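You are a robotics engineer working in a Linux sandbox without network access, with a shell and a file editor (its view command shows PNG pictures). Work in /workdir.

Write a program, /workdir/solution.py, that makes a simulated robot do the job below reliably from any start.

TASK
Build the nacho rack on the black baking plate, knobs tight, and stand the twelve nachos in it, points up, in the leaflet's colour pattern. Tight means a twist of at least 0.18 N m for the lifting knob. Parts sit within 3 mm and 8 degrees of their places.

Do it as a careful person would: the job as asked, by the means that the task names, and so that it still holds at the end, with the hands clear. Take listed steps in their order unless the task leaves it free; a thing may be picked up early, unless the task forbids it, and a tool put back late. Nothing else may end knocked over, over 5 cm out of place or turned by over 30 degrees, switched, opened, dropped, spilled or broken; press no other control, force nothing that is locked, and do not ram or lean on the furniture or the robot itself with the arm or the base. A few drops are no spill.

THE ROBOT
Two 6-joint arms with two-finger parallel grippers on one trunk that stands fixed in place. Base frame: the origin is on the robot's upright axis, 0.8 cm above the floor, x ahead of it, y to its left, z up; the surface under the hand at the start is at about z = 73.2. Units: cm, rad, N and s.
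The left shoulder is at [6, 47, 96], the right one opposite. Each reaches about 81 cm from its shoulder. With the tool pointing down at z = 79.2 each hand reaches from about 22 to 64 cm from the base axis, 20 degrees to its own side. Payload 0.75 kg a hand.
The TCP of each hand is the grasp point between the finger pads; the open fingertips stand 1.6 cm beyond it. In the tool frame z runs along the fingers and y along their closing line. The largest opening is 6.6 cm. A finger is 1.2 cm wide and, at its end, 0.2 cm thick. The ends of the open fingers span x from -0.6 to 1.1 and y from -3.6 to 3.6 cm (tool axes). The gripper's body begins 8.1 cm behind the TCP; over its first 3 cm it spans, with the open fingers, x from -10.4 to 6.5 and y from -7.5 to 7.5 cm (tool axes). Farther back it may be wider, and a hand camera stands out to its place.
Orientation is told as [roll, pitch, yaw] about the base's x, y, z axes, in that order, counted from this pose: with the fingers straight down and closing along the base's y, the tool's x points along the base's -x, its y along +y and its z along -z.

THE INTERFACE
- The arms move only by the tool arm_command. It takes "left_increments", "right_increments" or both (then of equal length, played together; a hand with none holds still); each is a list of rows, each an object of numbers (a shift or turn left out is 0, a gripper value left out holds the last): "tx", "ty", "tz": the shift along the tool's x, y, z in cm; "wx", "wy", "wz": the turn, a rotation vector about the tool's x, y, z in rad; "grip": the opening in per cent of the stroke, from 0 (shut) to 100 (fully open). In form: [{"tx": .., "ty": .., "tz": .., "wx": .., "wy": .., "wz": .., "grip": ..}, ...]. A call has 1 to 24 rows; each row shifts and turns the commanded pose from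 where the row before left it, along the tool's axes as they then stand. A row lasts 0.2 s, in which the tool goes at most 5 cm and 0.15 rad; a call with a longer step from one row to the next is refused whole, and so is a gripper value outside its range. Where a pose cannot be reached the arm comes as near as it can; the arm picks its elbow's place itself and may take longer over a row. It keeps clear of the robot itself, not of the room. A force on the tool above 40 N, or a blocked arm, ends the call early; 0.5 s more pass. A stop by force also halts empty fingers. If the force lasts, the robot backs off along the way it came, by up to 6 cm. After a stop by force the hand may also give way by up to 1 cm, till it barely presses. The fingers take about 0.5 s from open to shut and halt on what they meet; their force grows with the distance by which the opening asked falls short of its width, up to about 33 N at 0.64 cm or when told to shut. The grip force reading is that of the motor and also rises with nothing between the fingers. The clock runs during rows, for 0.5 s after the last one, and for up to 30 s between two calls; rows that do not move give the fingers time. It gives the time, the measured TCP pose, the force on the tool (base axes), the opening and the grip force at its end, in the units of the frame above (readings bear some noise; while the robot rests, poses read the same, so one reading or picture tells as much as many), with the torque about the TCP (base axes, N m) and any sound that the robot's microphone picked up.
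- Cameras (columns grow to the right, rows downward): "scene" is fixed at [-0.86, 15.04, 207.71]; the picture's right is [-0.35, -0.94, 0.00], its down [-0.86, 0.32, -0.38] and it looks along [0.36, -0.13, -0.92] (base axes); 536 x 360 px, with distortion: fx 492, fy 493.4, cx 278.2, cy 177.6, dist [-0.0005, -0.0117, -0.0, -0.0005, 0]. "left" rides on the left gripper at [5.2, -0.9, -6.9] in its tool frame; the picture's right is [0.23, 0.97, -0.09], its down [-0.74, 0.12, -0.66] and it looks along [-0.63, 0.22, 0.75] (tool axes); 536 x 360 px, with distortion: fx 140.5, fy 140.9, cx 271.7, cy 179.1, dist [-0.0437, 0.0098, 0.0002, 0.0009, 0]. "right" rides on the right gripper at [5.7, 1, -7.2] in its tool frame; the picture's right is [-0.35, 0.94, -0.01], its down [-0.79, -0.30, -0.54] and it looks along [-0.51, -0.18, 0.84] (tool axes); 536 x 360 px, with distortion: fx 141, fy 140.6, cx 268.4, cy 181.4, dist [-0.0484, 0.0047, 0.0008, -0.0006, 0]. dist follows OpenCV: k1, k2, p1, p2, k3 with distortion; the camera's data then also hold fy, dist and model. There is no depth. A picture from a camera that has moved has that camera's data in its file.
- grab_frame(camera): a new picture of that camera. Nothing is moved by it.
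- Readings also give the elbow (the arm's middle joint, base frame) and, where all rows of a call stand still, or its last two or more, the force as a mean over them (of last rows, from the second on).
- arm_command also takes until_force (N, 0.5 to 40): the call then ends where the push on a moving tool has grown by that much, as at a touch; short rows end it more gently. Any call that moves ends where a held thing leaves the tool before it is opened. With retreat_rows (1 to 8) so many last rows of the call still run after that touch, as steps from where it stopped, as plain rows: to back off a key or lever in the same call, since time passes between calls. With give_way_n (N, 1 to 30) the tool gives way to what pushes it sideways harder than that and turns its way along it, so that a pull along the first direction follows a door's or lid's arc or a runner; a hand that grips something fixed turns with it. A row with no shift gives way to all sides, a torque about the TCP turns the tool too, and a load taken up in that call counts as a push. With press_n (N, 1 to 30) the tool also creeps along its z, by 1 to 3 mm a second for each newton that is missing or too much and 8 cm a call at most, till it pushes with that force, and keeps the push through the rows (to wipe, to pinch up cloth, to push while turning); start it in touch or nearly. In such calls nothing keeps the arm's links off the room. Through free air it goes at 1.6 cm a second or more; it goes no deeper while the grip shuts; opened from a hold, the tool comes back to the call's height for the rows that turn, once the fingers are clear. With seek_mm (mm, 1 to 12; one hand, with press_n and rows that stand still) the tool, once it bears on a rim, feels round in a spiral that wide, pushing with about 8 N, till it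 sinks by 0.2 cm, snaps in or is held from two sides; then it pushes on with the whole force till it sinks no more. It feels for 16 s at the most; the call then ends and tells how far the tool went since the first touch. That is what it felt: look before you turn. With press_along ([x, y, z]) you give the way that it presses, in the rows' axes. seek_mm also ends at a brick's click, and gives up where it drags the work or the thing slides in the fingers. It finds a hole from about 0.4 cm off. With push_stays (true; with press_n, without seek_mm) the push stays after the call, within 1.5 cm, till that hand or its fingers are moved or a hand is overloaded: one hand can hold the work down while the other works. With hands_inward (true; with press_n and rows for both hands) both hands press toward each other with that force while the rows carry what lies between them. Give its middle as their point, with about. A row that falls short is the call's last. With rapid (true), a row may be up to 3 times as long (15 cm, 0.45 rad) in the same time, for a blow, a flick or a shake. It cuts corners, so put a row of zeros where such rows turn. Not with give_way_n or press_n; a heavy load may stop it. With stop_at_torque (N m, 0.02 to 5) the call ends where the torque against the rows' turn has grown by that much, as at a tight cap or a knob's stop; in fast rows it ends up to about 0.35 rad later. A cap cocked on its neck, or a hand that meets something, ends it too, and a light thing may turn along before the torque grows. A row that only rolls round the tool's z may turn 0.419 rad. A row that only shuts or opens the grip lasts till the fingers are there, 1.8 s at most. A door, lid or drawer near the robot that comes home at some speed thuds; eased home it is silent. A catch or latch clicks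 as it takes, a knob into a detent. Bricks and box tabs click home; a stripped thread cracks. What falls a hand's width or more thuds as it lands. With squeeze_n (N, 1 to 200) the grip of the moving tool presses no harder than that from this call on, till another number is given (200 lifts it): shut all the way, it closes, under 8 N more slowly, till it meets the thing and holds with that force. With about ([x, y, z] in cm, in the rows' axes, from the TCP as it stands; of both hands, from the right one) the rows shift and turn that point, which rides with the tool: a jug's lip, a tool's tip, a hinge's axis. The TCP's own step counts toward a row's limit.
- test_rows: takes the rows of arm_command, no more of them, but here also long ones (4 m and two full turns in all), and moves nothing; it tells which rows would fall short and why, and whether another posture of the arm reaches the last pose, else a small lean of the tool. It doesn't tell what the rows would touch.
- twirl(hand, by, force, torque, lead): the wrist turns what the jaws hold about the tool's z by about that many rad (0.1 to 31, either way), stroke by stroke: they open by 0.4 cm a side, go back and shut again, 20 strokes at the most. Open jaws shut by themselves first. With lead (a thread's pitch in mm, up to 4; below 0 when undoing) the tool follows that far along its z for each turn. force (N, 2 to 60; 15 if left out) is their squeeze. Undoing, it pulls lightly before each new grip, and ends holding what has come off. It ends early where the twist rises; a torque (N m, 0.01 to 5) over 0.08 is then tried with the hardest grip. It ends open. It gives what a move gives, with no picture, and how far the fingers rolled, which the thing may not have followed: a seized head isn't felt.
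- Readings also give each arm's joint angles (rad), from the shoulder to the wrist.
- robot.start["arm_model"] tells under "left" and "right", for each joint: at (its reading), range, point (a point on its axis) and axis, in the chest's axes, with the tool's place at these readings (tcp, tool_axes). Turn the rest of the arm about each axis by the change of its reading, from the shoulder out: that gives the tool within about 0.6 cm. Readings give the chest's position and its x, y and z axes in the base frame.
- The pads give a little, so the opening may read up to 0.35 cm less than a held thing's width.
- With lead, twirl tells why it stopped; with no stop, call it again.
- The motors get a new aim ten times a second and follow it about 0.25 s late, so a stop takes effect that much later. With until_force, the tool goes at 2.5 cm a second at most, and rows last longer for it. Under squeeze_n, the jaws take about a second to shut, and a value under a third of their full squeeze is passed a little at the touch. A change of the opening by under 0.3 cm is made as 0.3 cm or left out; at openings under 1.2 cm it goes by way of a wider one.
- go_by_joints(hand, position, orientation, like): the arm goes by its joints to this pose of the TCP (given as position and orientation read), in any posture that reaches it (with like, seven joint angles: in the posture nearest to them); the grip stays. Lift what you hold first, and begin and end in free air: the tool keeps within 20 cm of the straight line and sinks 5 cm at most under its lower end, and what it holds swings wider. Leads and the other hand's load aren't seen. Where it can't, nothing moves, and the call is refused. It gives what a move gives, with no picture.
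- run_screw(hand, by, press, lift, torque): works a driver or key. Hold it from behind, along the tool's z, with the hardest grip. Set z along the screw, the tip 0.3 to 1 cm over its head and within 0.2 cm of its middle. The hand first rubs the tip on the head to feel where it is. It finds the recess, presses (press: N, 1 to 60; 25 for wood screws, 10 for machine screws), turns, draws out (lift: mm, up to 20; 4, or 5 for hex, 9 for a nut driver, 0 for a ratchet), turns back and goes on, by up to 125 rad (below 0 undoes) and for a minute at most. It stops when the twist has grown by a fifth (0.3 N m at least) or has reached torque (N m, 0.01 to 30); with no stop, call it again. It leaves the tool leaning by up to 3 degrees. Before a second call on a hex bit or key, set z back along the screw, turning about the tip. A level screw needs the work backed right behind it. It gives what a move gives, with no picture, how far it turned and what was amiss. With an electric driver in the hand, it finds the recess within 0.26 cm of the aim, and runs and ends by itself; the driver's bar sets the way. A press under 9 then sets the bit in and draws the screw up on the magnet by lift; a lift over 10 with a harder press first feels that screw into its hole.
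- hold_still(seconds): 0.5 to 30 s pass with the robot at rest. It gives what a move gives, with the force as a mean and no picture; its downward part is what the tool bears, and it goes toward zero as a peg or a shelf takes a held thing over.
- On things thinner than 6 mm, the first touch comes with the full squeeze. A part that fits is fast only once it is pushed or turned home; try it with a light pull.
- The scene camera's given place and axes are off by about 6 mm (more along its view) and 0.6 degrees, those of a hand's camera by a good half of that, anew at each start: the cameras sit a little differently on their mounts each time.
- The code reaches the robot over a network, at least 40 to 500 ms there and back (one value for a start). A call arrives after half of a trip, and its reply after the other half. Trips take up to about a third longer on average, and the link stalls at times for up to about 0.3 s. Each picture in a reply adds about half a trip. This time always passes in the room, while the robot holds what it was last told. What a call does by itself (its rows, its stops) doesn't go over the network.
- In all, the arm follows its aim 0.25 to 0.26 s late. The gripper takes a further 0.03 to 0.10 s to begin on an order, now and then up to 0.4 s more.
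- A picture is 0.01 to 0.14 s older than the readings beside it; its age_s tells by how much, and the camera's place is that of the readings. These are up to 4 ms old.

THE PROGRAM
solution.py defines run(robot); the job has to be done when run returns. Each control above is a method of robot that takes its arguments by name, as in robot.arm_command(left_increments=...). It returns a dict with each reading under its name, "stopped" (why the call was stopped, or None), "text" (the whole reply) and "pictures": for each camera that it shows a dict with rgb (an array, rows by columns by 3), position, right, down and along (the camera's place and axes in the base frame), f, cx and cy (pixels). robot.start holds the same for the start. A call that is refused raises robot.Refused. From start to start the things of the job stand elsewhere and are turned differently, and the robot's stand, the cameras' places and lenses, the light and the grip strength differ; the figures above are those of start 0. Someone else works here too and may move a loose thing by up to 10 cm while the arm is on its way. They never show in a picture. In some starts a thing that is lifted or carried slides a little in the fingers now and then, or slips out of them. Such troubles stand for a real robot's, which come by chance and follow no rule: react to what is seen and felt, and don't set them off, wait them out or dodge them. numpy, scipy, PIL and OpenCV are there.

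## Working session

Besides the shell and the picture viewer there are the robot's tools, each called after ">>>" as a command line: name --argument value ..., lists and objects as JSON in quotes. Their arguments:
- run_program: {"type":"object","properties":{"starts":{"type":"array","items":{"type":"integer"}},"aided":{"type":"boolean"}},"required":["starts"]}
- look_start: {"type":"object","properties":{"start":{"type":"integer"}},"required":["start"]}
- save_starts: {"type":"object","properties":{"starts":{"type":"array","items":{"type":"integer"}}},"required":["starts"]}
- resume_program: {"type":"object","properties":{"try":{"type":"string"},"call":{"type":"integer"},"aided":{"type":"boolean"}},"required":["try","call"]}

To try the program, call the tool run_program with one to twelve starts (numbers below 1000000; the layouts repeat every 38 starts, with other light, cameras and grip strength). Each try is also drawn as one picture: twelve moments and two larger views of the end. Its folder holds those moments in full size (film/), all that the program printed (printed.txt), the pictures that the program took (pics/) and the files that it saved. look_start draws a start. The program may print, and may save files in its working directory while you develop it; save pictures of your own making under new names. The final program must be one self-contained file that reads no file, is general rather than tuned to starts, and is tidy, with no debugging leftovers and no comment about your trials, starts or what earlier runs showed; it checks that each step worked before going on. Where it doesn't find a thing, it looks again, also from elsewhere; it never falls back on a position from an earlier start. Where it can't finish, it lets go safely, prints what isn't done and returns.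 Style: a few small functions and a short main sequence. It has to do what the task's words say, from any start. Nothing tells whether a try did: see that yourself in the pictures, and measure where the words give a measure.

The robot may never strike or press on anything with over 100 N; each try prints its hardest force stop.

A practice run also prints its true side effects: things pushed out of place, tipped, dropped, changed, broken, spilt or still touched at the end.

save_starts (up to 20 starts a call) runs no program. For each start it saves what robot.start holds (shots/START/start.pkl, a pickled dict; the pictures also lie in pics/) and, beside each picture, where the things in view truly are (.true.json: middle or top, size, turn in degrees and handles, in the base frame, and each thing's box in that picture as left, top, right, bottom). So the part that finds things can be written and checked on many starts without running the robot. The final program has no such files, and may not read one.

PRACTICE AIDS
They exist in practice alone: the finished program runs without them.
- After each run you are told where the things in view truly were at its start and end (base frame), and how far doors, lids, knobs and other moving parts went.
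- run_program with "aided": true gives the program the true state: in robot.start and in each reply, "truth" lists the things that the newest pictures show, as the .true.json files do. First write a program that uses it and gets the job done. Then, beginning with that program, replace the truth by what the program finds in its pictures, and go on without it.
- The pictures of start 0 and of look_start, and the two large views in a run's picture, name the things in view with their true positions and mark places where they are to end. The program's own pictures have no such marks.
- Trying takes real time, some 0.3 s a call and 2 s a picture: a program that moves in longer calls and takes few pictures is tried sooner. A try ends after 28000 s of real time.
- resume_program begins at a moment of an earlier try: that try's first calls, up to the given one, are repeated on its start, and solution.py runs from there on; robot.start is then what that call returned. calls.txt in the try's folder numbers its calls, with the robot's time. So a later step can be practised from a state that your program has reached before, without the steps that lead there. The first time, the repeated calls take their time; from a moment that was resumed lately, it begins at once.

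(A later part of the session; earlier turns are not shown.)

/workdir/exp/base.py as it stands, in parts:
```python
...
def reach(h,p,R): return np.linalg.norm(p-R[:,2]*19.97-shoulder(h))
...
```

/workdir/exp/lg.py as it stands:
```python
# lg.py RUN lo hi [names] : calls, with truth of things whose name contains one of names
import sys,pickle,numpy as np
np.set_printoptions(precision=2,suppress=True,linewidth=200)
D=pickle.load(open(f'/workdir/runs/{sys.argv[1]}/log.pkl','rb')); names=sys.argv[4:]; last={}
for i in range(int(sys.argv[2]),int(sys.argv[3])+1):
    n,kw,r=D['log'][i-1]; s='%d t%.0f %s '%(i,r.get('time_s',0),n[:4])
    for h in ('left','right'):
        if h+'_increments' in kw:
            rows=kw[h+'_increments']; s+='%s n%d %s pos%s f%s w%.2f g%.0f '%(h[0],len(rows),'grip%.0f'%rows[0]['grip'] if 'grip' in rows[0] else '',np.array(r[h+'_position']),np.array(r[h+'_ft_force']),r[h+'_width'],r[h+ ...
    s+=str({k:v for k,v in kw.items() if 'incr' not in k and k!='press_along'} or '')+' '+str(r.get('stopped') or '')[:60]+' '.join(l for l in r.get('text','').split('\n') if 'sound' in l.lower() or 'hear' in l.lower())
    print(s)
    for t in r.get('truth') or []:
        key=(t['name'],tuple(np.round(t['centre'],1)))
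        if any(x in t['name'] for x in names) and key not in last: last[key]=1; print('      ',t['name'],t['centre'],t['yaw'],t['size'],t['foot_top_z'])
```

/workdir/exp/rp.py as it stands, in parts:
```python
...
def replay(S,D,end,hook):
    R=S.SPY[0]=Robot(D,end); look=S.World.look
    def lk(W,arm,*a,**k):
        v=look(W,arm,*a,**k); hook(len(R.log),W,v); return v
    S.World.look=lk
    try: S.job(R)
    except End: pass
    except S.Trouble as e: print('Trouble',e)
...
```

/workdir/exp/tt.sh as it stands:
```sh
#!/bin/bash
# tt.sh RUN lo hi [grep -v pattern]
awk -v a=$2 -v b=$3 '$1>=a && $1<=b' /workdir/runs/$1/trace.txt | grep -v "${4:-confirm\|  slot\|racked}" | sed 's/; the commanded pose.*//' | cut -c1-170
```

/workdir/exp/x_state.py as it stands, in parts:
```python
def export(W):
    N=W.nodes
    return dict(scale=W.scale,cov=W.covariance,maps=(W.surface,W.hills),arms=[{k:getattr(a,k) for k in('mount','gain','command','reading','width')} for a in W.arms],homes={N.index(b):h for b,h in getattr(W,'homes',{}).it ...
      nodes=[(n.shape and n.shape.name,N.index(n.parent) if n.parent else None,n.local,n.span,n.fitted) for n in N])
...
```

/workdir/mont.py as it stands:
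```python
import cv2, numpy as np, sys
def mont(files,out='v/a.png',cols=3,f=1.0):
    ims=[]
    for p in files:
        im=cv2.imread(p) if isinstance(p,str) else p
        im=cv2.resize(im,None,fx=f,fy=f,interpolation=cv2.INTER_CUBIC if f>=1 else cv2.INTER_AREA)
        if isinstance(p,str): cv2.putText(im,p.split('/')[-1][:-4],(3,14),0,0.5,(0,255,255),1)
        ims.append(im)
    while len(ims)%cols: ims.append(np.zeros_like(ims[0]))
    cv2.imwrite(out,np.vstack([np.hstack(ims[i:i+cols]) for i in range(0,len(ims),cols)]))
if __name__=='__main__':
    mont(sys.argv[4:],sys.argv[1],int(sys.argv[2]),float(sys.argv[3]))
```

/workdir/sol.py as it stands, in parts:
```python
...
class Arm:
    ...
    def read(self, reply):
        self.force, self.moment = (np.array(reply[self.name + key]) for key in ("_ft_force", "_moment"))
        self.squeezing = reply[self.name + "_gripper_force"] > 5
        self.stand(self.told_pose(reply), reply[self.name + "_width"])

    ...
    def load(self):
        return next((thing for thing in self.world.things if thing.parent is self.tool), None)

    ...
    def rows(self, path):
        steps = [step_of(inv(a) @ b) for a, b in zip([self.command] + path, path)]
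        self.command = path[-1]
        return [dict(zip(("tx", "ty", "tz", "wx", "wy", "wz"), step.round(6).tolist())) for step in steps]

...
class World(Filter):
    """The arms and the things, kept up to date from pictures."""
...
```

View /workdir/runs/019_start5/film.png

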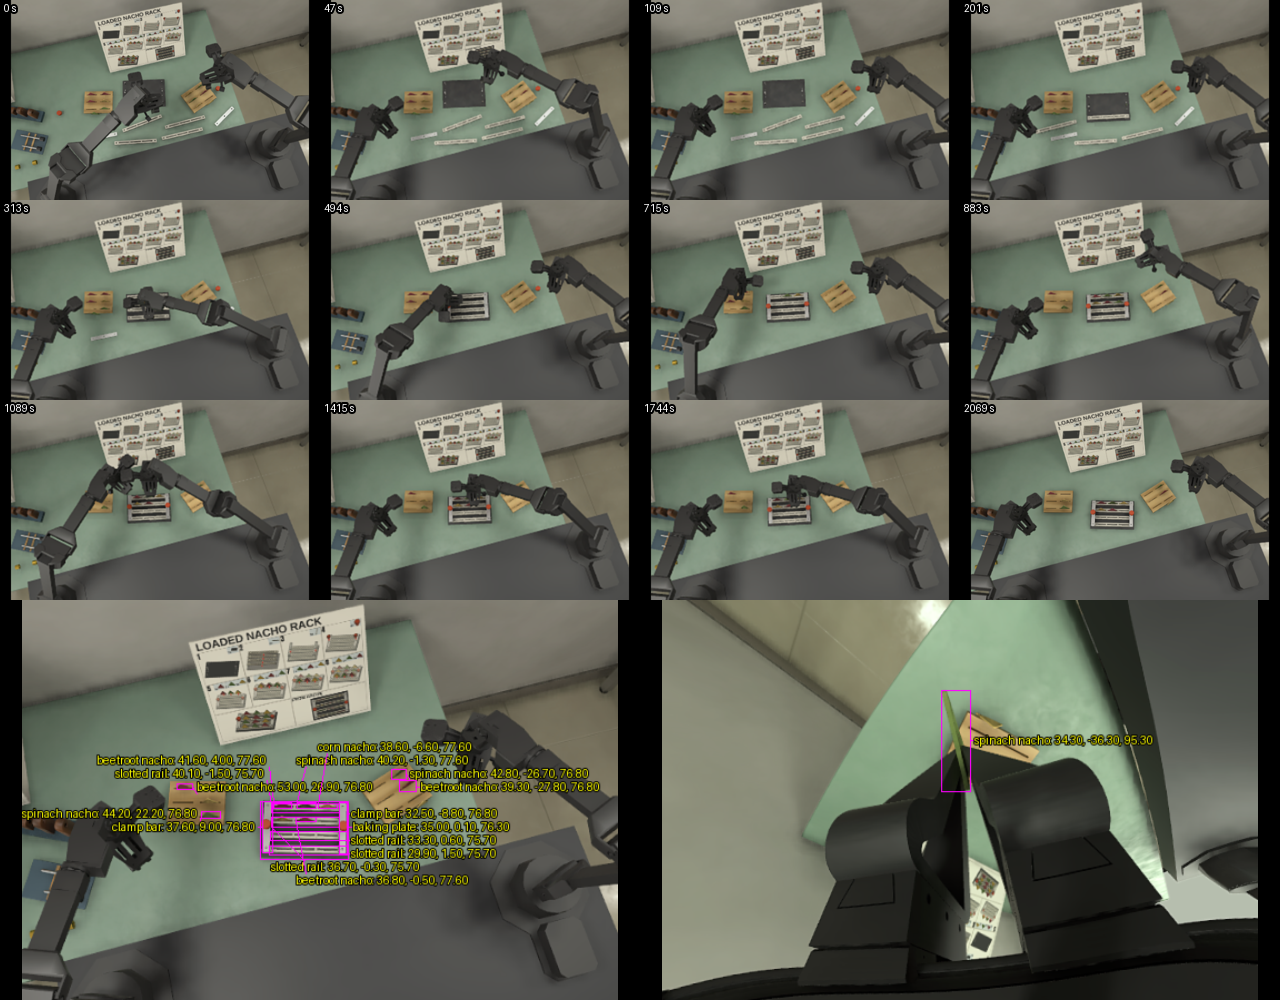

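```bash
cd /workdir && python exp/lg.py 019_start14 237 241 plate;python exp/lg.py 019_start14 327 328 plate; python exp/lg.py 019_start14 415 416 plate; grep "drawn" runs/019_start*/trace.txt | cut -c1-200; exp/tt.sh 019_start10 60 65; python exp/lg.py 019_start10 40 66 rail | grep -B1 "^   " | cut -c1-100 | tail -12; exp/tt.sh 019_start10 985 1023
```

```text
237 t395 arm_ l n1 grip0 pos[57.37  8.15 77.53] f[-5.8  4.9  2. ] w0.60 g33 {'squeeze_n': 200} 
       baking plate [53.8, -2.1, 76.2] -109.0 [24.8, 16.8, 4.6] [73.9, 78.5]
238 t397 arm_ r n1 grip0 pos[ 50.34 -12.15  77.79] f[1.4 2.5 3.1] w0.60 g33 {'squeeze_n': 200} 
239 t401 arm_ l n24  pos[48.93 11.15 77.3 ] f[ 0.3 -0.6  0.8] w0.00 g26 r n24  pos[ 43.14 -10.49  77.37] f[ 0.7  1.8 -2.4] w0.64 g33  stopped in row 16 (left hand): the held thing left the tool;
       baking plate [46.6, -0.2, 76.2] -108.0 [24.8, 16.8, 4.6] [73.9, 78.5]
240 t402 arm_ l n1 grip18 pos[48.91 11.24 77.25] f[-0.8  1.5  0.8] w1.20 g0  
241 t405 arm_ l n9  pos[48.91 11.44 83.4 ] f[ 1.3 -0.2 -2.7] w1.20 g0  
327 t570 arm_ r n1 grip0 pos[ 43.3  -10.32  77.74] f[-4.1 -5.6  1.8] w0.60 g33 {'squeeze_n': 200} 
       baking plate [46.6, -0.2, 76.2] -108.0 [24.8, 16.8, 4.6] [73.9, 78.5]
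328 t573 arm_ l n19  pos[46.22 12.43 76.28] f[ 2.5 -3.7  5.1] w0.00 g25 r n19  pos[40.69 -9.55 77.68] f[-1.5 -0.8 -3.6] w0.64 g33  stopped in row 9 (left hand): the held thing left the tool; 
       baking plate [44.6, 0.4, 76.2] -112.0 [24.8, 16.8, 4.6] [73.9, 78.5]
415 t742 arm_ r n1 grip0 pos[40.72 -9.46 77.63] f[-1.7 -1.5  2.5] w0.60 g33 {'squeeze_n': 200} 
       baking plate [44.6, 0.4, 76.2] -112.0 [24.8, 16.8, 4.6] [73.9, 78.5]
416 t747 arm_ l n17  pos[41.27 14.52 77.67] f[-1.5  1.5 -0.3] w0.00 g26 r n17  pos[34.37 -6.23 77.52] f[-1.2 -1.8 -2.1] w0.60 g33  stopped in row 17 (left hand): the held thing left the tool;
       baking plate [38.4, 3.5, 76.2] -113.0 [24.8, 16.8, 4.6] [73.9, 78.5]
runs/019_start0/trace.txt:88 t130 drawn (([7.20 -6.80 -5.00] [-0.05 0.15 -0.31 0.18 0.20 -0.09]) ([5.40 6.20 -5.80] [0.14 -0.06 -0.32 0.08 -0.67 -0.31]))
runs/019_start10/trace.txt:177 t232 drawn (([6.40 -7.50 -6.10] [-0.34 0.10 -0.56 -0.04 0.69 0.52]) ([4.80 5.20 -6.50] [0.40 -0.10 -0.51 -0.46 -0.54 0.15]))
runs/019_start2/trace.txt:167 t207 drawn (([6.10 -5.30 -7.20] [-0.14 -0.20 -0.55 0.18 0.57 -0.63]) ([5.00 4.20 -5.10] [0.36 0.21 -0.66 -0.20 -0.61 -0.63]))
runs/019_start3/trace.txt:114 t168 drawn (([7.70 -6.50 -4.00] [-0.60 0.43 -0.46 -0.04 0.74 0.32]) ([5.90 5.30 -5.90] [-0.26 0.16 -0.03 0.66 0.23 0.44]))
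runs/019_start5/trace.txt:111 t156 drawn (([5.90 -6.90 -5.60] [0.13 0.00 -0.04 0.25 0.03 0.17]) ([5.60 6.50 -4.00] [-0.01 0.25 0.04 0.15 -0.02 -0.19]))
runs/019_start6/trace.txt:82 t115 drawn (([5.40 -6.60 -6.80] [0.02 -0.06 -0.14 0.45 -0.25 0.03]) ([4.90 6.10 -3.60] [0.20 0.29 -0.17 0.25 -0.24 -0.24]))
runs/019_start8/trace.txt:135 t195 drawn (([6.20 -4.10 -4.40] [-0.31 0.66 -0.20 0.66 0.16 0.94]) ([6.10 6.00 -6.00] [0.14 -0.14 -0.42 -0.07 -0.06 0.11]))
62 t87   see rail (146 1.00 1.00 8.33)
62 t87 left 0.27 [-0.08 -0.17 0.00 0.00 0.00 0.47]
62 t87 CARRY rail [36.27 -17.15 74.60] to [44.00 -38.00 74.60] right 1.04 [-0.00 0.00 2.03] [0.00 0.00 -1.00]
65 t91   see rail (146 1.00 0.00 1.89)
65 t91 TROUBLE the rail is not where it was
       slotted rail [46.1, -20.0, 76.0] -135.0 [19.9, 1.7, 1.5] [75.2, 76.8]
57 t82 arm_ r n1  pos[ 46.04 -20.31  77.13] f[-3.1 -3.1  1.2] w1.49 g32  
       slotted rail [46.0, -20.0, 75.7] -135.0 [19.9, 1.7, 1.5] [75.0, 76.5]
58 t83 arm_ r n1  pos[ 45.98 -20.18  76.85] f[-1.4 -2.4  1.5] w1.49 g32  
       slotted rail [46.0, -19.9, 75.5] -135.0 [19.9, 1.7, 1.5] [74.7, 76.3]
59 t84 arm_ r n1  pos[ 45.99 -20.13  76.9 ] f[-3.9 -2.2 -0.6] w1.49 g32  
       slotted rail [46.0, -19.8, 75.5] -135.0 [19.9, 1.7, 1.5] [74.7, 76.3]
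60 t85 arm_ r n1 grip50 pos[ 45.91 -20.12  76.9 ] f[-1.1 -2.  -0.9] w3.29 g0  
       slotted rail [46.0, -19.8, 75.4] -135.0 [19.9, 1.7, 1.5] [74.7, 76.1]
--
64 t91 arm_ r n11  pos[ 36.37 -17.17  80.86] f[1.1 1.3 2.7] w3.29 g0  
       slotted rail [34.3, -14.8, 75.4] -97.0 [19.9, 1.7, 1.5] [74.7, 76.1]
985 t1225   see green nacho (33 0.43 0.85 1.60)
985 t1225   see plate (279 0.28 0.82 3.66)
985 t1225 close 2.35 0.31 [-0.25 -0.15 0.00 -0.64 -0.20 0.85] [0.00 -0.30 1.30]
986 t1226 close 1.13 0.12 [0.06 -0.11 0.00 0.17 -0.55 0.01] [-1.30 2.30 2.00]
988 t1226   see green nacho (33 0.43 0.89 0.39)
988 t1226   see plate (228 0.23 0.78 3.66)
988 t1226 close 0.83 0.13 [0.09 -0.08 -0.00 0.73 -0.56 -0.41] [1.00 -1.00 1.90]
989 t1228 close 0.44 0.13 [-0.03 0.12 0.00 0.70 -0.66 -0.17] [0.80 -0.20 2.10]
990 t1228 close 0.09 0.15 [0.01 0.15 0.00 0.75 -0.83 0.01] [-0.50 0.90 1.90]
991 t1229 close -0.24 0.09 [0.06 0.06 0.00 0.41 -0.66 0.06] [2.60 -1.50 1.00]
991 t1229 lower 0.79 [0.06 0.06 0.00 0.41 -0.66 0.06] [2.60 -1.50 1.00]
992 t1230 lower 0.78 [-0.02 -0.01 -0.00 0.18 -0.43 0.02] [0.10 0.10 2.20]
993 t1231 lower 0.39 [-0.02 -0.02 -0.00 0.29 -0.31 0.26] [-1.30 0.70 1.60]
994 t1232 lower 0.17 [0.05 -0.06 -0.00 0.46 -0.31 0.17] [0.70 -0.60 2.20]
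995 t1232 lower 0.00 [0.03 -0.07 -0.00 0.45 -0.31 0.17] [-0.20 -0.30 1.60]
999 t1236   see green nacho None
999 t1236   see plate (335 0.34 0.80 5.59)
999 t1236 left 0.00 [-0.00 0.00 -0.00 0.00 0.00 -0.00]
999 t1236 CARRY red nacho [62.55 -21.14 75.09] to [35.04 -4.76 75.93] right 0.85 [-0.09 0.00 3.42] [0.34 0.00 -0.94]
1003 t1244   see red nacho None
1003 t1244   see board (61 0.68 0.83 6.62)
1003 t1244 close 17.98 0.25 [-0.24 -0.06 -0.00 0.17 -0.20 -0.25] [-5.10 -2.40 -0.50]
1004 t1246 close 11.04 0.33 [0.04 -0.32 0.03 -4.15 -3.62 -0.34] [-3.30 -1.70 1.20]
1006 t1247   see red nacho None
1006 t1247   see board (66 0.73 1.00 11.27)
1006 t1247 close 4.85 1.54 [1.07 -1.10 0.22 -6.54 -5.25 -0.16] [3.20 1.20 1.60]
1007 t1249 close 1.66 0.28 [0.21 -0.19 0.03 -4.78 -3.82 0.23] [-2.90 -0.90 1.80]
1008 t1249 close 1.13 0.23 [0.06 -0.21 0.02 -4.51 -3.37 -0.30] [-3.30 -1.50 1.70]
1009 t1250 close -0.24 0.54 [0.20 -0.49 0.05 -4.84 -3.49 -0.42] [5.60 1.40 0.90]
1010 t1251 grip 0.12
1013 t1254   see red nacho (37 0.48 0.77 1.50)
1013 t1254   see plate (315 0.40 0.66 1.19)
1013 t1254 close 3.63 31.66 [8.24 30.07 -3.16 -6.30 -0.16 12.49] [5.10 1.30 -2.70]
1014 t1256 close 3.20 26.53 [8.98 24.58 -4.80 -13.18 -3.87 9.56] [6.20 3.60 -1.20]
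1016 t1257   see red nacho (35 0.45 0.98 0.40)
1016 t1257   see plate (190 0.23 0.70 1.17)
1016 t1257 close 2.89 21.15 [9.25 18.78 -4.96 -19.05 -7.45 5.80] [-3.10 -2.00 -0.10]
1017 t1259 close 1.96 14.23 [8.08 11.67 -3.78 -25.76 -12.27 1.03] [-8.00 -5.80 2.10]
1018 t1260 close 1.64 8.62 [5.60 6.45 -2.04 -29.00 -15.98 -2.63] [-7.50 -6.20 1.20]
1019 t1262 close 1.04 4.27 [3.02 2.84 -0.66 -29.78 -19.17 -4.56] [-3.70 -6.00 -1.80]
1020 t1263 close 1.05 2.57 [1.64 1.80 -0.41 -28.07 -20.46 -4.48] [-3.50 -8.40 3.30]
1023 t1266   see red nacho (34 0.44 0.90 2.35)
1023 t1266   see plate (316 0.34 0.06 2.48)
1023 t1266 TROUBLE the plate is not where it was
```

```bash
cd /workdir && python exp/lg.py 019_start10 998 1013; python - <<'E'
import pickle,numpy as np,collections,glob,re
D=pickle.load(open('/workdir/runs/019_start10/log.pkl','rb'))
for i in (1001,1002,1012): print([l for l in D['log'][i-1][2]['text'].split('\n') if not l.startswith(('left_','right_','chest','time'))])
C=collections.Counter()
for f in glob.glob('/workdir/runs/019_start*/log.pkl'):
    for i,(n,kw,r) in enumerate(pickle.load(open(f,'rb'))['log']):
        if n=='arm_command':
            for l in r['text'].split('\n'):
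                if not l.startswith(('left_','right_','chest','time')) and 'allow' not in l: C[re.sub(r'[-\d.]+','#',l)[:200]]+=1
for k,v in C.most_common(): print(v,k)
print(D['log'][1001][2].keys())
E
```

```text
998 t1236 arm_ l n7  pos[35.41  0.59 82.95] f[ 0.5  0.  -3.2] w1.51 g0  
999 t0 grab {'camera': 'left'} 
1000 t1240 arm_ l n18  pos[33.94 36.1  97.09] f[ 0.3 -0.6  2.8] w1.51 g0  
1001 t1241 arm_ r n1 grip23 pos[ 33.68 -36.2   96.72] f[1.1 1.1 1.4] w1.51 g0  
1002 t1244 arm_ r n15  pos[ 61.52 -21.68  96.26] f[-5.1 -2.4 -0.5] w1.51 g0  
1003 t0 grab {'camera': 'right'} 
1004 t1246 arm_ r n5  pos[ 61.57 -21.69  89.55] f[-3.3 -1.7  1.2] w1.51 g0  
1005 t1247 arm_ r n5  pos[ 61.51 -21.93  83.35] f[3.2 1.2 1.6] w1.51 g0  
1006 t0 grab {'camera': 'right'} 
1007 t1249 arm_ r n3  pos[ 62.54 -21.37  80.18] f[-2.9 -0.9  1.8] w1.51 g0  
1008 t1249 arm_ r n1  pos[ 62.54 -21.24  79.66] f[-3.3 -1.5  1.7] w1.51 g0  
1009 t1250 arm_ r n2  pos[ 62.25 -21.28  78.29] f[5.6 1.4 0.9] w1.51 g0  
1010 t1251 arm_ r n1 grip0 pos[ 62.37 -21.28  78.5 ] f[-7.2 -3.1  2.1] w0.12 g32 {'squeeze_n': 200} 
1011 t1253 arm_ r n6  pos[ 62.08 -21.48  81.08] f[ 3.1  0.6 -2.4] w0.12 g31  
1012 t1254 arm_ r n15  pos[ 61.99 -21.5   83.9 ] f[ 5.1  1.3 -2.7] w0.12 g32  
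1013 t0 grab {'camera': 'right'} 
["right joints allow a turn about the tool's z of: [3.665, -2.269]"]
['right hand out of reach, approached as far as the arm can: row 9 (row 9: the arm is stretched; short by 0.4 cm and 0.0 rad)', "right joints allow a turn about the tool's z of: [3.84, -2.094]"]
['right hand out of reach, approached as far as the arm can: row 3 (row 3: the arm is stretched; short by 1.7 cm and 0.0 rad)', "right joints allow a turn about the tool's z of: [3.84, -2.094]"]
61 the right tool went since the first touch: [#, #, #]
20 the left tool went since the first touch: [#, #, #]
20 stopped in row # (left hand): it sank and bears again, or is held from two sides; the commanded pose is now the measured one
14 stopped in row # (right hand): it sank and bears again, or is held from two sides; the commanded pose is now the measured one
13 stopped in row # (left hand): the torque grew by the amount asked; the commanded pose is now the measured one
9 stopped in row # (right hand): the torque grew by the amount asked; the commanded pose is now the measured one
7 right hand out of reach, approached as far as the arm can: row # (row #: the arm is stretched; short by # cm and # rad)
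6 left hand out of reach, approached as far as the arm can: row # (row #: joint # at its end (# is at the shoulder); short by # cm and # rad)
5 right hand out of reach, approached as far as the arm can: row # (row #: joint # at its end (# is at the shoulder); short by # cm and # rad)
3 left hand out of reach, approached as far as the arm can: row # (row #: the arm is stretched; short by # cm and # rad)
3 stopped in row # (left hand): the held thing left the tool; the commanded pose is now the measured one
2 left hand out of reach, approached as far as the arm can: row # (row #: the arm would meet the other arm; short by # cm and # rad)
1 stopped in row # (right hand): the held thing left the tool; the commanded pose is now the measured one
dict_keys(['stopped', 'text', 'time_s', 'left_position', 'left_orientation', 'left_ft_force', 'left_moment', 'left_width', 'left_gripper_force', 'left_joint angles', 'left_elbow', 'right_position', 'right_orientation', 'right_ft_force', 'right_moment', 'right_width', 'right_gripper_force', 'right_joint angles', 'right_elbow', 'right hand out of reach, approached as far as the arm can', "right joints allow a turn about the tool's z of", 'chest position', 'chest axes', 'truth', 'pictures'])
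```

```bash
cd /workdir && cat > exp/oor.py <<'E'
import pickle,numpy as np,collections,glob,re,sys
for f in sorted(glob.glob(f'/workdir/runs/{sys.argv[1]}_start*/log.pkl')):
    for i,(n,kw,r) in enumerate(pickle.load(open(f,'rb'))['log'],1):
        for k in r:
            if 'reach' in k:
                h=k.split()[0]; rows=kw.get(h+'_increments',[]); print(f.split('/')[-2],i,h,len(rows),'roll' if rows and 'tx' not in rows[0] else '',r[k].split('(',1)[1],r[h+'_position'],r[h+'_joint angles'])
E
python exp/oor.py 019
```

```text
019_start0 1132 right 18  row 11: the arm is stretched; short by 0.3 cm and 0.0 rad) [48.39, -1.48, 97.82] [0.777, 1.0, 0.0, 0.241, 0.136, 1.63, -0.564]
019_start0 1135 right 5  row 5: joint 2 at its end (1 is at the shoulder); short by 1.2 cm and 0.017 rad) [48.45, -0.92, 86.41] [0.782, 1.183, 0.0, 0.248, 0.141, 1.566, -0.581]
019_start0 1206 right 18  row 4: the arm is stretched; short by 0.9 cm and 0.0 rad) [47.88, 0.04, 95.82] [0.798, 1.016, 0.0, 0.283, 0.141, 1.567, -0.572]
019_start10 282 left 17  row 11: the arm is stretched; short by 0.3 cm and 0.0 rad) [62.23, 8.61, 96.68] [0.52, 1.044, 0.0, 0.281, 0.279, 1.292, -1.15]
019_start10 287 left 3  row 1: joint 2 at its end (1 is at the shoulder); short by 1.2 cm and 0.0 rad) [62.23, 8.25, 82.1] [0.525, 1.236, 0.0, 0.354, 0.295, 1.152, -1.201]
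019_start10 288 left 3  row 3: joint 2 at its end (1 is at the shoulder); short by 1.2 cm and 0.0 rad) [62.24, 8.44, 79.04] [0.525, 1.243, 0.0, 0.442, 0.302, 1.058, -1.223]
019_start10 291 left 2  row 1: joint 2 at its end (1 is at the shoulder); short by 1.0 cm and 0.017 rad) [62.59, 8.06, 78.09] [0.525, 1.243, 0.0, 0.485, 0.325, 0.981, -1.264]
019_start10 890 right 15  row 9: the arm is stretched; short by 0.5 cm and 0.0 rad) [58.43, -20.43, 96.28] [0.424, 0.981, 0.0, 0.312, 0.136, 1.766, -0.796]
019_start10 1002 right 15  row 9: the arm is stretched; short by 0.4 cm and 0.0 rad) [61.52, -21.68, 96.26] [0.337, 0.993, 0.0, 0.316, 0.281, 1.651, -0.871]
019_start10 1009 right 2  row 2: joint 2 at its end (1 is at the shoulder); short by 0.8 cm and 0.017 rad) [62.25, -21.28, 78.29] [0.335, 1.223, 0.0, 0.456, 0.297, 1.391, -0.958]
019_start10 1012 right 15  row 3: the arm is stretched; short by 1.7 cm and 0.0 rad) [61.99, -21.5, 83.9] [0.335, 1.196, 0.0, 0.325, 0.288, 1.56, -0.913]
019_start2 912 left 15  row 9: the arm is stretched; short by 0.6 cm and 0.017 rad) [55.94, 18.4, 94.81] [0.447, 1.033, 0.0, 0.265, 0.22, 1.854, -1.271]
019_start3 42 left 19  row 13: the arm is stretched; short by 0.5 cm and 0.0 rad) [36.93, -7.82, 95.14] [1.007, 1.045, 0.0, 0.246, 0.157, 1.59, -0.471]
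019_start3 47 left 4  row 3: joint 2 at its end (1 is at the shoulder); short by 1.3 cm and 0.0 rad) [36.73, -8.58, 79.97] [1.016, 1.225, 0.0, 0.384, 0.161, 1.372, -0.501]
019_start3 48 left 3  row 3: joint 2 at its end (1 is at the shoulder); short by 1.2 cm and 0.0 rad) [37.0, -9.02, 78.4] [1.016, 1.234, 0.0, 0.422, 0.166, 1.297, -0.52]
019_start3 50 left 2  row 2: joint 2 at its end (1 is at the shoulder); short by 1.0 cm and 0.0 rad) [36.9, -8.84, 75.8] [1.016, 1.232, 0.0, 0.513, 0.173, 1.201, -0.534]
019_start5 813 right 18  row 4: the arm is stretched; short by 0.6 cm and 0.0 rad) [41.6, 0.9, 97.33] [0.892, 1.004, 0.0, 0.23, 0.12, 1.763, -0.442]
019_start5 825 left 9  row 2: the arm would meet the other arm; short by 0.8 cm and 0.105 rad) [47.18, 9.3, 95.0] [0.717, 0.504, 0.0, 1.253, 0.079, 1.047, -0.314]
019_start5 827 left 10  row 2: the arm would meet the other arm; short by 2.2 cm and 0.14 rad) [47.17, 9.3, 94.99] [0.717, 0.504, 0.0, 1.253, 0.079, 1.047, -0.314]
019_start8 308 right 18  row 12: the arm is stretched; short by 0.4 cm and 0.017 rad) [68.41, -27.21, 94.86] [0.405, 1.056, 0.0, 0.283, -0.328, 1.436, 0.714]
019_start8 313 right 4  row 2: joint 2 at its end (1 is at the shoulder); short by 0.7 cm and 0.0 rad) [68.54, -27.07, 80.76] [0.405, 1.234, 0.0, 0.377, -0.337, 1.276, 0.792]
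019_start8 314 right 3  row 3: joint 2 at its end (1 is at the shoulder); short by 1.3 cm and 0.0 rad) [68.35, -27.22, 77.65] [0.403, 1.234, 0.0, 0.483, -0.344, 1.171, 0.824]
019_start8 316 right 1  row 1: joint 2 at its end (1 is at the shoulder); short by 0.8 cm and 0.017 rad) [68.55, -27.23, 76.65] [0.403, 1.232, 0.0, 0.525, -0.36, 1.114, 0.855]
```

```bash
cd /workdir && cat > exp/slips.py <<'E'
# in-hand slides and outside moves, from truth
import pickle,numpy as np,glob,sys
from scipy.spatial.transform import Rotation as R
np.set_printoptions(precision=1,suppress=True,linewidth=200)
for f in sorted(glob.glob(f'/workdir/runs/{sys.argv[1]}*/log.pkl')):
    L=pickle.load(open(f,'rb'))['log']; out=[]; n=0
    for h in('left','right'):
        first=None
        for i,(nm,kw,r) in enumerate(L,1):
            if nm!='arm_command': continue
            if r[h+'_gripper_force']>10 and r[h+'_width']>.05:
                p=np.array(r[h+'_position']); M=R.from_euler('xyz',r[h+'_orientation']).as_matrix()*(-1,1,-1)
                c=[t for t in r.get('truth') or [] if 'plate' not in t['name'] and ('nacho' in t['name'])==(r[h+'_width']<.4) and np.linalg.norm(t['centre']-p)<(2.2 if 'nacho' in t['name'] else 3.6) and not .4<r[h+'_width']<1 and r[h+'_width']<2.1]
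                if not c: continue
                if first is not None: c=[t for t in c if t['name']==name]
                if not c: continue
                t=min(c,key=lambda t:np.linalg.norm(M.T@(t['centre']-p)-(0 if first is None else first))); rel=M.T@(t['centre']-p)
                if first is None: first=rel; name=t['name']; n+=1
                elif np.linalg.norm(rel-first)>.55: out.append('%d %s %s'%(i,name.split()[-1],rel-first))
                first=rel
            else: first=None
    print(f.split('/')[-2],n,'; '.join(out[:12]))
E
python exp/slips.py 019; python - <<'E'
import pickle
D=pickle.load(open('/workdir/shots/0/start.pkl','rb')); m=D['arm_model']['left']
print([(j.get('range')) for j in (m['joints'] if 'joints' in m else m)] if not isinstance(m,dict) or 'joints' in m else {k:(v.get('range') if isinstance(v,dict) else v) for k,v in m.items()})
E
```

```text
019_start0 17 1358 nacho [-0.1  0.4  0.5]
019_start10 18 
019_start14 6 204 rail [ 0.6  0.3 -0.1]; 496 rail [-0.6 -0.2  0. ]
019_start2 18 131 rail [ 0.5 -0.2  0.1]; 221 rail [-0.8  0.1 -0.1]; 347 bar [-0.2 -0.7 -0.1]; 850 nacho [-0.5 -0.  -0.2]; 103 rail [ 0.8 -0.2  0.2]; 314 bar [0.5 0.6 0. ]; 625 nacho [-0.6  0.3 -0.1]; 653 nacho [-0.4  0.4 -0.1]; 707 nacho [-0.6  0.4 -0.1]; 798 nacho [-0.6  0.4 -0.1]
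019_start3 18 136 rail [-0.6 -0.4 -0.2]; 231 rail [-0.7 -0.3 -0.3]; 287 bar [ 0.8 -0.6 -0.1]; 677 nacho [-0.5 -0.4 -0.2]; 845 nacho [-0.8 -0.4 -0.2]; 706 nacho [-0.5  0.   0.8]; 768 nacho [-0.6 -0.1  0.1]
019_start5 13 313 bar [-0.4 -0.5  0. ]; 832 nacho [-0.8 -0.1  0.1]; 1126 nacho [-0.5 -0.3 -0. ]
019_start6 16 
019_start8 17 258 rail [-0.3 -0.4  0.3]
{'at': [0.9451, 0.46129, 0.0, 1.10741, -0.00087, 1.59017, 0.94073], 'range': [[-3.05433, 3.05433], [-1.81514, 1.22173], [0.0, 0.0], [0.03491, 3.10669], [-3.05433, 3.05433], [-1.8326, 2.19911], [-3.05433, 3.05433]], 'point': [[6.0, 47.0, -4.8], [6.0, 47.0, 0.0], [6.0, 47.0, 0.0], [16.94, 31.86, 24.21], [28.66, 15.65, 24.26], [34.51, 7.54, 24.28], [34.42, 7.69, 13.81]], 'axis': [[0.0, 0.0, -1.0], [0.8105, 0.5857, 0.0], [0.0, 0.0, 0.0], [0.8105, 0.5857, 0.0], [-0.5857, 0.8105, -0.0021], [0.8105, 0.5857, 0.0009], [0.0094, -0.0145, 0.9999]], 'slides': [False, False, False, False, False, False, False], 'tcp': [34.33, 7.83, 4.31], 'tool_axes': [[-1.0, 0.0035, 0.0087], [0.0036, 0.9999, 0.0145], [-0.0086, 0.0145, -0.9999]]}
```

```bash
cd /workdir && python - <<'E'
import pickle,numpy as np
from scipy.spatial.transform import Rotation as R
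np.set_printoptions(precision=2,suppress=True,linewidth=200)
L=pickle.load(open('/workdir/runs/019_start14/log.pkl','rb'))['log']
for i,(nm,kw,r) in enumerate(L,1):
  for h in('left','right'):
    if nm=='arm_command' and r[h+'_gripper_force']>10 and r[h+'_width']>1 and (len(kw.get(h+'_increments',[]))>2 or 'squeeze_n' in kw):
        p=np.array(r[h+'_position']); M=R.from_euler('xyz',r[h+'_orientation']).as_matrix()*(-1,1,-1)
        c=[t for t in r.get('truth') or [] if 'rail' in t['name']]
        t=min(c,key=lambda t:np.linalg.norm(t['centre']-p)); print(i,h,len(kw[h+'_increments']),M.T@(t['centre']-p),'%.1f'%np.ptp(t['foot_top_z']),r[h+'_width'])
for i in (238,239,327,328,415,416): print(i,L[i-1][2]['left_orientation'],L[i-1][2]['right_orientation'])
E
grep -h -B12 "drawn" runs/019_start{2,10}/trace.txt | grep "post\|drawn" | cut -c1-100; grep "CARRY rail" runs/019_start10/trace.txt; RAW=1 C=3 python exp/rp.py 019_start14 224 232 315 
```

```text
76 right 1 [0.01 0.1  1.14] 1.7 1.76
77 right 7 [0.1  0.15 1.19] 1.7 1.76
78 right 7 [0.09 0.08 1.21] 1.8 1.76
101 right 1 [-0.09  0.14  1.05] 1.7 1.76
102 right 7 [-0.12  0.05  1.04] 2.0 1.76
179 left 1 [-0.25 -0.06  1.14] 1.7 1.76
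180 left 7 [-0.32 -0.12  1.18] 1.8 1.76
181 left 7 [-0.16 -0.04  1.17] 1.8 1.76
202 left 1 [-0.41 -0.31  1.22] 1.7 1.76
203 left 7 [-0.53 -0.28  1.27] 1.9 1.76
204 left 17 [ 0.04 -0.02  1.2 ] 1.9 1.76
494 left 1 [ 0.11 -0.04  1.21] 1.7 1.76
495 left 7 [0.05 0.   1.23] 2.0 1.76
496 left 17 [-0.52 -0.21  1.26] 2.1 1.76
506 left 3 [-0.48 -0.15  1.28] 1.7 1.76
525 left 1 [-0.24 -0.08  1.26] 1.7 1.76
526 left 7 [-0.35 -0.14  1.24] 1.7 1.76
527 left 14 [-0.71 -0.13  1.59] 2.1 1.76
536 left 3 [-0.61 -0.15  1.56] 1.7 1.76
238 [0.007, -0.289, -0.744] [-0.012, 0.026, 0.782]
239 [0.001, -0.31, -0.751] [-0.018, 0.005, 0.752]
327 [0.037, 0.064, -0.733] [-0.016, 0.021, 0.78]
328 [0.035, 0.061, -0.731] [-0.019, 0.004, 0.747]
415 [0.037, 0.054, -0.745] [-0.009, 0.025, 1.045]
416 [0.032, 0.051, -0.731] [-0.023, 0.007, 1.014]
165 t200 post 0.60
166 t201 post 0.60
167 t207 drawn (([6.10 -5.30 -7.20] [-0.14 -0.20 -0.55 0.18 0.57 -0.63]) ([5.00 4.20 -5.10] [0.36 0.
175 t226 post 0.53
176 t227 post 0.53
177 t232 drawn (([6.40 -7.50 -6.10] [-0.34 0.10 -0.56 -0.04 0.69 0.52]) ([4.80 5.20 -6.50] [0.40 -0.
40 t55 CARRY rail [42.69 -8.97 74.60] to [46.00 -20.00 74.60] right 0.46 [0.00 -0.00 2.03] [-0.00 0.00 -1.00]
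62 t87 CARRY rail [36.27 -17.15 74.60] to [44.00 -38.00 74.60] right 1.04 [-0.00 0.00 2.03] [0.00 0.00 -1.00]
105 t146 CARRY rail [34.27 -14.80 74.61] to [44.00 -38.00 74.61] right 1.04 [-0.00 0.00 2.03] [0.00 0.00 -1.00]
131 t177 CARRY rail [36.29 12.97 74.61] to [44.00 18.00 74.61] left 0.51 [-0.00 0.00 2.03] [0.00 0.00 -1.00]
185 t240 CARRY rail [43.98 -38.05 74.59] to [35.32 0.46 75.24] right 0.16 [-0.00 0.00 2.03] [0.00 0.00 -1.00]
217 t277 CARRY rail [44.00 18.08 74.59] to [38.84 0.47 75.24] left 0.19 [-3.00 0.00 2.03] [0.00 0.00 -1.00]
249 t322 CARRY rail [45.96 -19.82 74.60] to [42.39 0.49 75.24] right 0.24 [3.00 -0.00 2.03] [-0.00 0.00 -1.00]
279 t359 CARRY rail [63.45 1.92 74.60] to [54.00 14.00 74.60] left 9.18 [-6.27 -0.57 2.45] [0.50 0.28 -0.82]
308 t395 CARRY rail [54.19 13.96 74.63] to [45.86 0.59 75.28] left 0.62 [0.09 0.00 2.15] [0.17 0.00 -0.98]
```

```bash
cd /workdir
cat exp/sv.py exp/ov.py
```

```text
# sv.py RUN CALL [NVIEWS]: state of RUN at CALL -> current sol.py, then find_all on the next views
import sys; sys.path[:0]=['/workdir/exp']
import rp, replay as R, pickle
def state(run,call):
    O,D=rp.load(run); box=[]; exec(open('/workdir/exp/x_state.py').read().split('def restore')[0],O.__dict__); c=O.World.call
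    def call_(W,*a,**k): box[:]=[W]; return c(W,*a,**k)
    O.World.call=call_; rp.replay(O,D,call,lambda *a:None); return O.export(box[-1])
def world(run,call):
    exec(open('/workdir/exp/x_state.py').read(),R.S.__dict__)
    return R.S.restore(R.S.World(R.R0(pickle.load(open('/workdir/shots/0/start.pkl','rb')))),state(run,call))
if __name__=='__main__':
    run,call=sys.argv[1],int(sys.argv[2]); W=world(run,call); R.S.trace=R.show
    W,V=R.views(f'runs/{run}/log.pkl',W,call,int((sys.argv+[16])[3]))
    if rp.os.environ.get('MOVE'): W.plate.local=R.S.shift(6,5)@W.plate.local
    R.S.find_all(W,V); R.mont([R.drawm(R.S,v,1) for v in V],'v/a.png',4)
import cv2, numpy as np
from numpy.linalg import inv
from scipy.spatial import ConvexHull
def draw(S,view,nodes,f=2,hull=False,crop=None):
    im=cv2.resize(np.ascontiguousarray(view.picture['rgb'][...,::-1]),None,fx=f,fy=f,interpolation=cv2.INTER_CUBIC)
    for n in nodes:
        if not n.shape: continue
        T=inv(view.pose)@n.pose; s=n.size
        r=n.shape.edges
        if len(r):
            sight=inv(T)[:3,3]-r[:,:3]*s; r=r[((sight*r[:,6:9]).sum(1)>0)&((sight*r[:,9:12]).sum(1)<0)]
            P=r[:,:3]*s
        else: P=np.zeros((0,3))
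        if hull or not len(n.shape.edges):
            r=np.array(sum((S.outline(b,1,.3) for b in n.shape.bodies),[])); sight=inv(T)[:3,3]-r[:,:3]*s; r=r[((sight*r[:,6:9]).sum(1)>0)&((sight*r[:,9:12]).sum(1)<0)]; P=np.vstack([P,r[:,:3]*s])
        px=view.project(S.apply(T,P)); px=px[view.within(px,0)]
        for u,v in (px+.5)*f-.5: cv2.circle(im,(int(u*16),int(v*16)),8 if f<3 else 14,(255,0,255),-1,cv2.LINE_AA,4)
    if crop is not None:
        c=view.project(S.apply(inv(view.pose),np.array(crop[0]))); w,h=crop[1]
        im=cv2.getRectSubPix(im,(int(w*f),int(h*f)),tuple(map(float,(c+.5)*f)))
    return im

def drawm(S,view,f=2,crop=None):
    im=cv2.resize(np.ascontiguousarray(view.picture['rgb'][...,::-1]),None,fx=f,fy=f,interpolation=cv2.INTER_CUBIC)
    for n,m in view.matches.items():
        if not m or not m.count: continue
        px=view.pixels(S.apply(n.pose,m.rows[:,:3]*n.size))
        for (u,v),ok in zip((px+.5)*f-.5,m.fits): cv2.circle(im,(int(u*16),int(v*16)),8 if f<3 else 14,(255,0,0) if ok>.5 else (0,0,255),-1,cv2.LINE_AA,4)
    if crop is not None:
        c=view.pixels(np.array(crop[0])); w,h=crop[1]
        im=cv2.getRectSubPix(im,(int(w*f),int(h*f)),tuple(map(float,(c+.5)*f)))
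    return im
```

```bash
cd /workdir && cat > exp/states.py <<'E'
# states.py RUN.. : replay once and store the world state before every picture -> runs/RUN/states.pkl {index of the picture (1-based): (kind,state)}
import sys; sys.path[:0]=['/workdir/exp']
import rp,pickle,copy,zlib
for run in sys.argv[1:]:
    O,D=rp.load(run); exec(open('/workdir/exp/x_state.py').read().split('def restore')[0],O.__dict__); out={}; sh=O.World.shoot
    def shoot(W,arm):
        out[len(W.robot.log)+1]=(sys._getframe(1).f_code.co_name,zlib.compress(pickle.dumps(O.export(W)),1)); return sh(W,arm)
    O.World.shoot=shoot; O.print=lambda *a:None; rp.replay(O,D,10**6,lambda *a:None); pickle.dump(out,open(f'/workdir/runs/{run}/states.pkl','wb')); print(run,len(out))
E
(python exp/states.py 019_start0 019_start2 019_start3 019_start10 > /tmp/s1.txt 2>&1 &) ; python exp/states.py 019_start5 019_start6 019_start8 019_start14; cat /tmp/s1.txt; ls -la runs/019_start*/states.pkl
```

```text
Traceback (most recent call last):
  File "/workdir/exp/states.py", line 8, in <module>
    O.World.shoot=shoot; O.print=lambda *a:None; rp.replay(O,D,10**6,lambda *a:None); pickle.dump(out,open(f'/workdir/runs/{run}/states.pkl','wb')); print(run,len(out))
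                                                 ~~~~~~~~~^^^^^^^^^^^^^^^^^^^^^^^^^^
  File "/workdir/exp/rp.py", line 29, in replay
    try: S.job(R)
         ~~~~~^^^
  File "/workdir/runs/019_start0/solution.py", line 1712, in run
    if attempt(world, back_off, survey):
       ~~~~~~~^^^^^^^^^^^^^^^^^^^^^^^^^
  File "/workdir/runs/019_start0/solution.py", line 1701, in attempt
    action(world)
    ~~~~~~^^^^^^^
  File "/workdir/runs/019_start0/solution.py", line 1034, in survey
    views = look_round(world, LOOKOUTS)
  File "/workdir/runs/019_start0/solution.py", line 981, in look_round
    views.append(world.shoot(arm))
                 ~~~~~~~~~~~^^^^^
  File "/workdir/exp/states.py", line 7, in shoot
    out[len(W.robot.log)+1]=(sys._getframe(1).f_code.co_name,zlib.compress(pickle.dumps(O.export(W)),1)); return sh(W,arm)
                                                                                        ~~~~~~~~^^^
  File "<string>", line 3, in export
AttributeError: 'World' object has no attribute 'surface'Traceback (most recent call last):
  File "/workdir/exp/states.py", line 8, in <module>
    O.World.shoot=shoot; O.print=lambda *a:None; rp.replay(O,D,10**6,lambda *a:None); pickle.dump(out,open(f'/workdir/runs/{run}/states.pkl','wb')); print(run,len(out))
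                                                 ~~~~~~~~~^^^^^^^^^^^^^^^^^^^^^^^^^^
  File "/workdir/exp/rp.py", line 29, in replay
    try: S.job(R)
         ~~~~~^^^
  File "/workdir/runs/019_start5/solution.py", line 1712, in run
    if attempt(world, back_off, survey):
       ~~~~~~~^^^^^^^^^^^^^^^^^^^^^^^^^
  File "/workdir/runs/019_start5/solution.py", line 1701, in attempt
    action(world)
    ~~~~~~^^^^^^^
  File "/workdir/runs/019_start5/solution.py", line 1034, in survey
    views = look_round(world, LOOKOUTS)
  File "/workdir/runs/019_start5/solution.py", line 981, in look_round
    views.append(world.shoot(arm))
                 ~~~~~~~~~~~^^^^^
  File "/workdir/exp/states.py", line 7, in shoot
    out[len(W.robot.log)+1]=(sys._getframe(1).f_code.co_name,zlib.compress(pickle.dumps(O.export(W)),1)); return sh(W,arm)
                                                                                        ~~~~~~~~^^^
  File "<string>", line 3, in export
AttributeError: 'World' object has no attribute 'surface'
ls: cannot access 'runs/019_start*/states.pkl': No such file or directory
```

```bash
cd /workdir && sed -i "s/maps=(W.surface,W.hills)/maps=(getattr(W,'surface',None),W.hills)/" exp/x_state.py; (python exp/states.py 019_start0 019_start2 019_start3 019_start10 > /tmp/s1.txt 2>&1 &) ; python exp/states.py 019_start5 019_start6 019_start8 019_start14 2>&1 | tail -4; tail -4 /tmp/s1.txt; du -ch runs/019_start*/states.pkl | tail -1; wc -l solution.py
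```

```text
Still running in the background as job /tmp/bash_jobs.1000/43609e464735 (pid 5063).
```

```bash
cd /workdir && cat /tmp/bash_jobs.1000/43609e464735/stdout; env | grep -i thread; nproc; top -bn1 | head -12
```

```text
019_start5 354
019_start6 168
019_start8 282
019_start14 209
019_start0 393
019_start2 219
019_start3 182
019_start10 250
125M	total
1750 solution.py
2
top - 12:13:08 up  5:22,  0 users,  load average: 0.94, 1.91, 1.31
Tasks: 81 total, 1 running, 80 sleep, 0 d-sleep, 0 stopped, 0 zombie
%Cpu(s):  4.8 us,  0.0 sy,  0.0 ni, 95.2 id,  0.0 wa,  0.0 hi,  0.0 si,  0.0 st 
MiB Mem :   3984.7 total,   3437.2 free,    352.7 used,    428.4 buff/cache     
MiB Swap:      0.0 total,      0.0 free,      0.0 used.   3632.1 avail Mem 

  PID USER      PR  NI    VIRT    RES    SHR S  %CPU  %MEM     TIME+ COMMAND
    1 root      10 -10   65908  13800  10052 S   0.0   0.3   1:20.51 process_a+
    2 root      20   0       0      0      0 S   0.0   0.0   0:00.00 kthreadd
    3 root      20   0       0      0      0 S   0.0   0.0   0:00.00 pool_work+
    4 root       0 -20       0      0      0 I   0.0   0.0   0:00.00 kworker/R+
    5 root       0 -20       0      0      0 I   0.0   0.0   0:00.00 kworker/R+
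```

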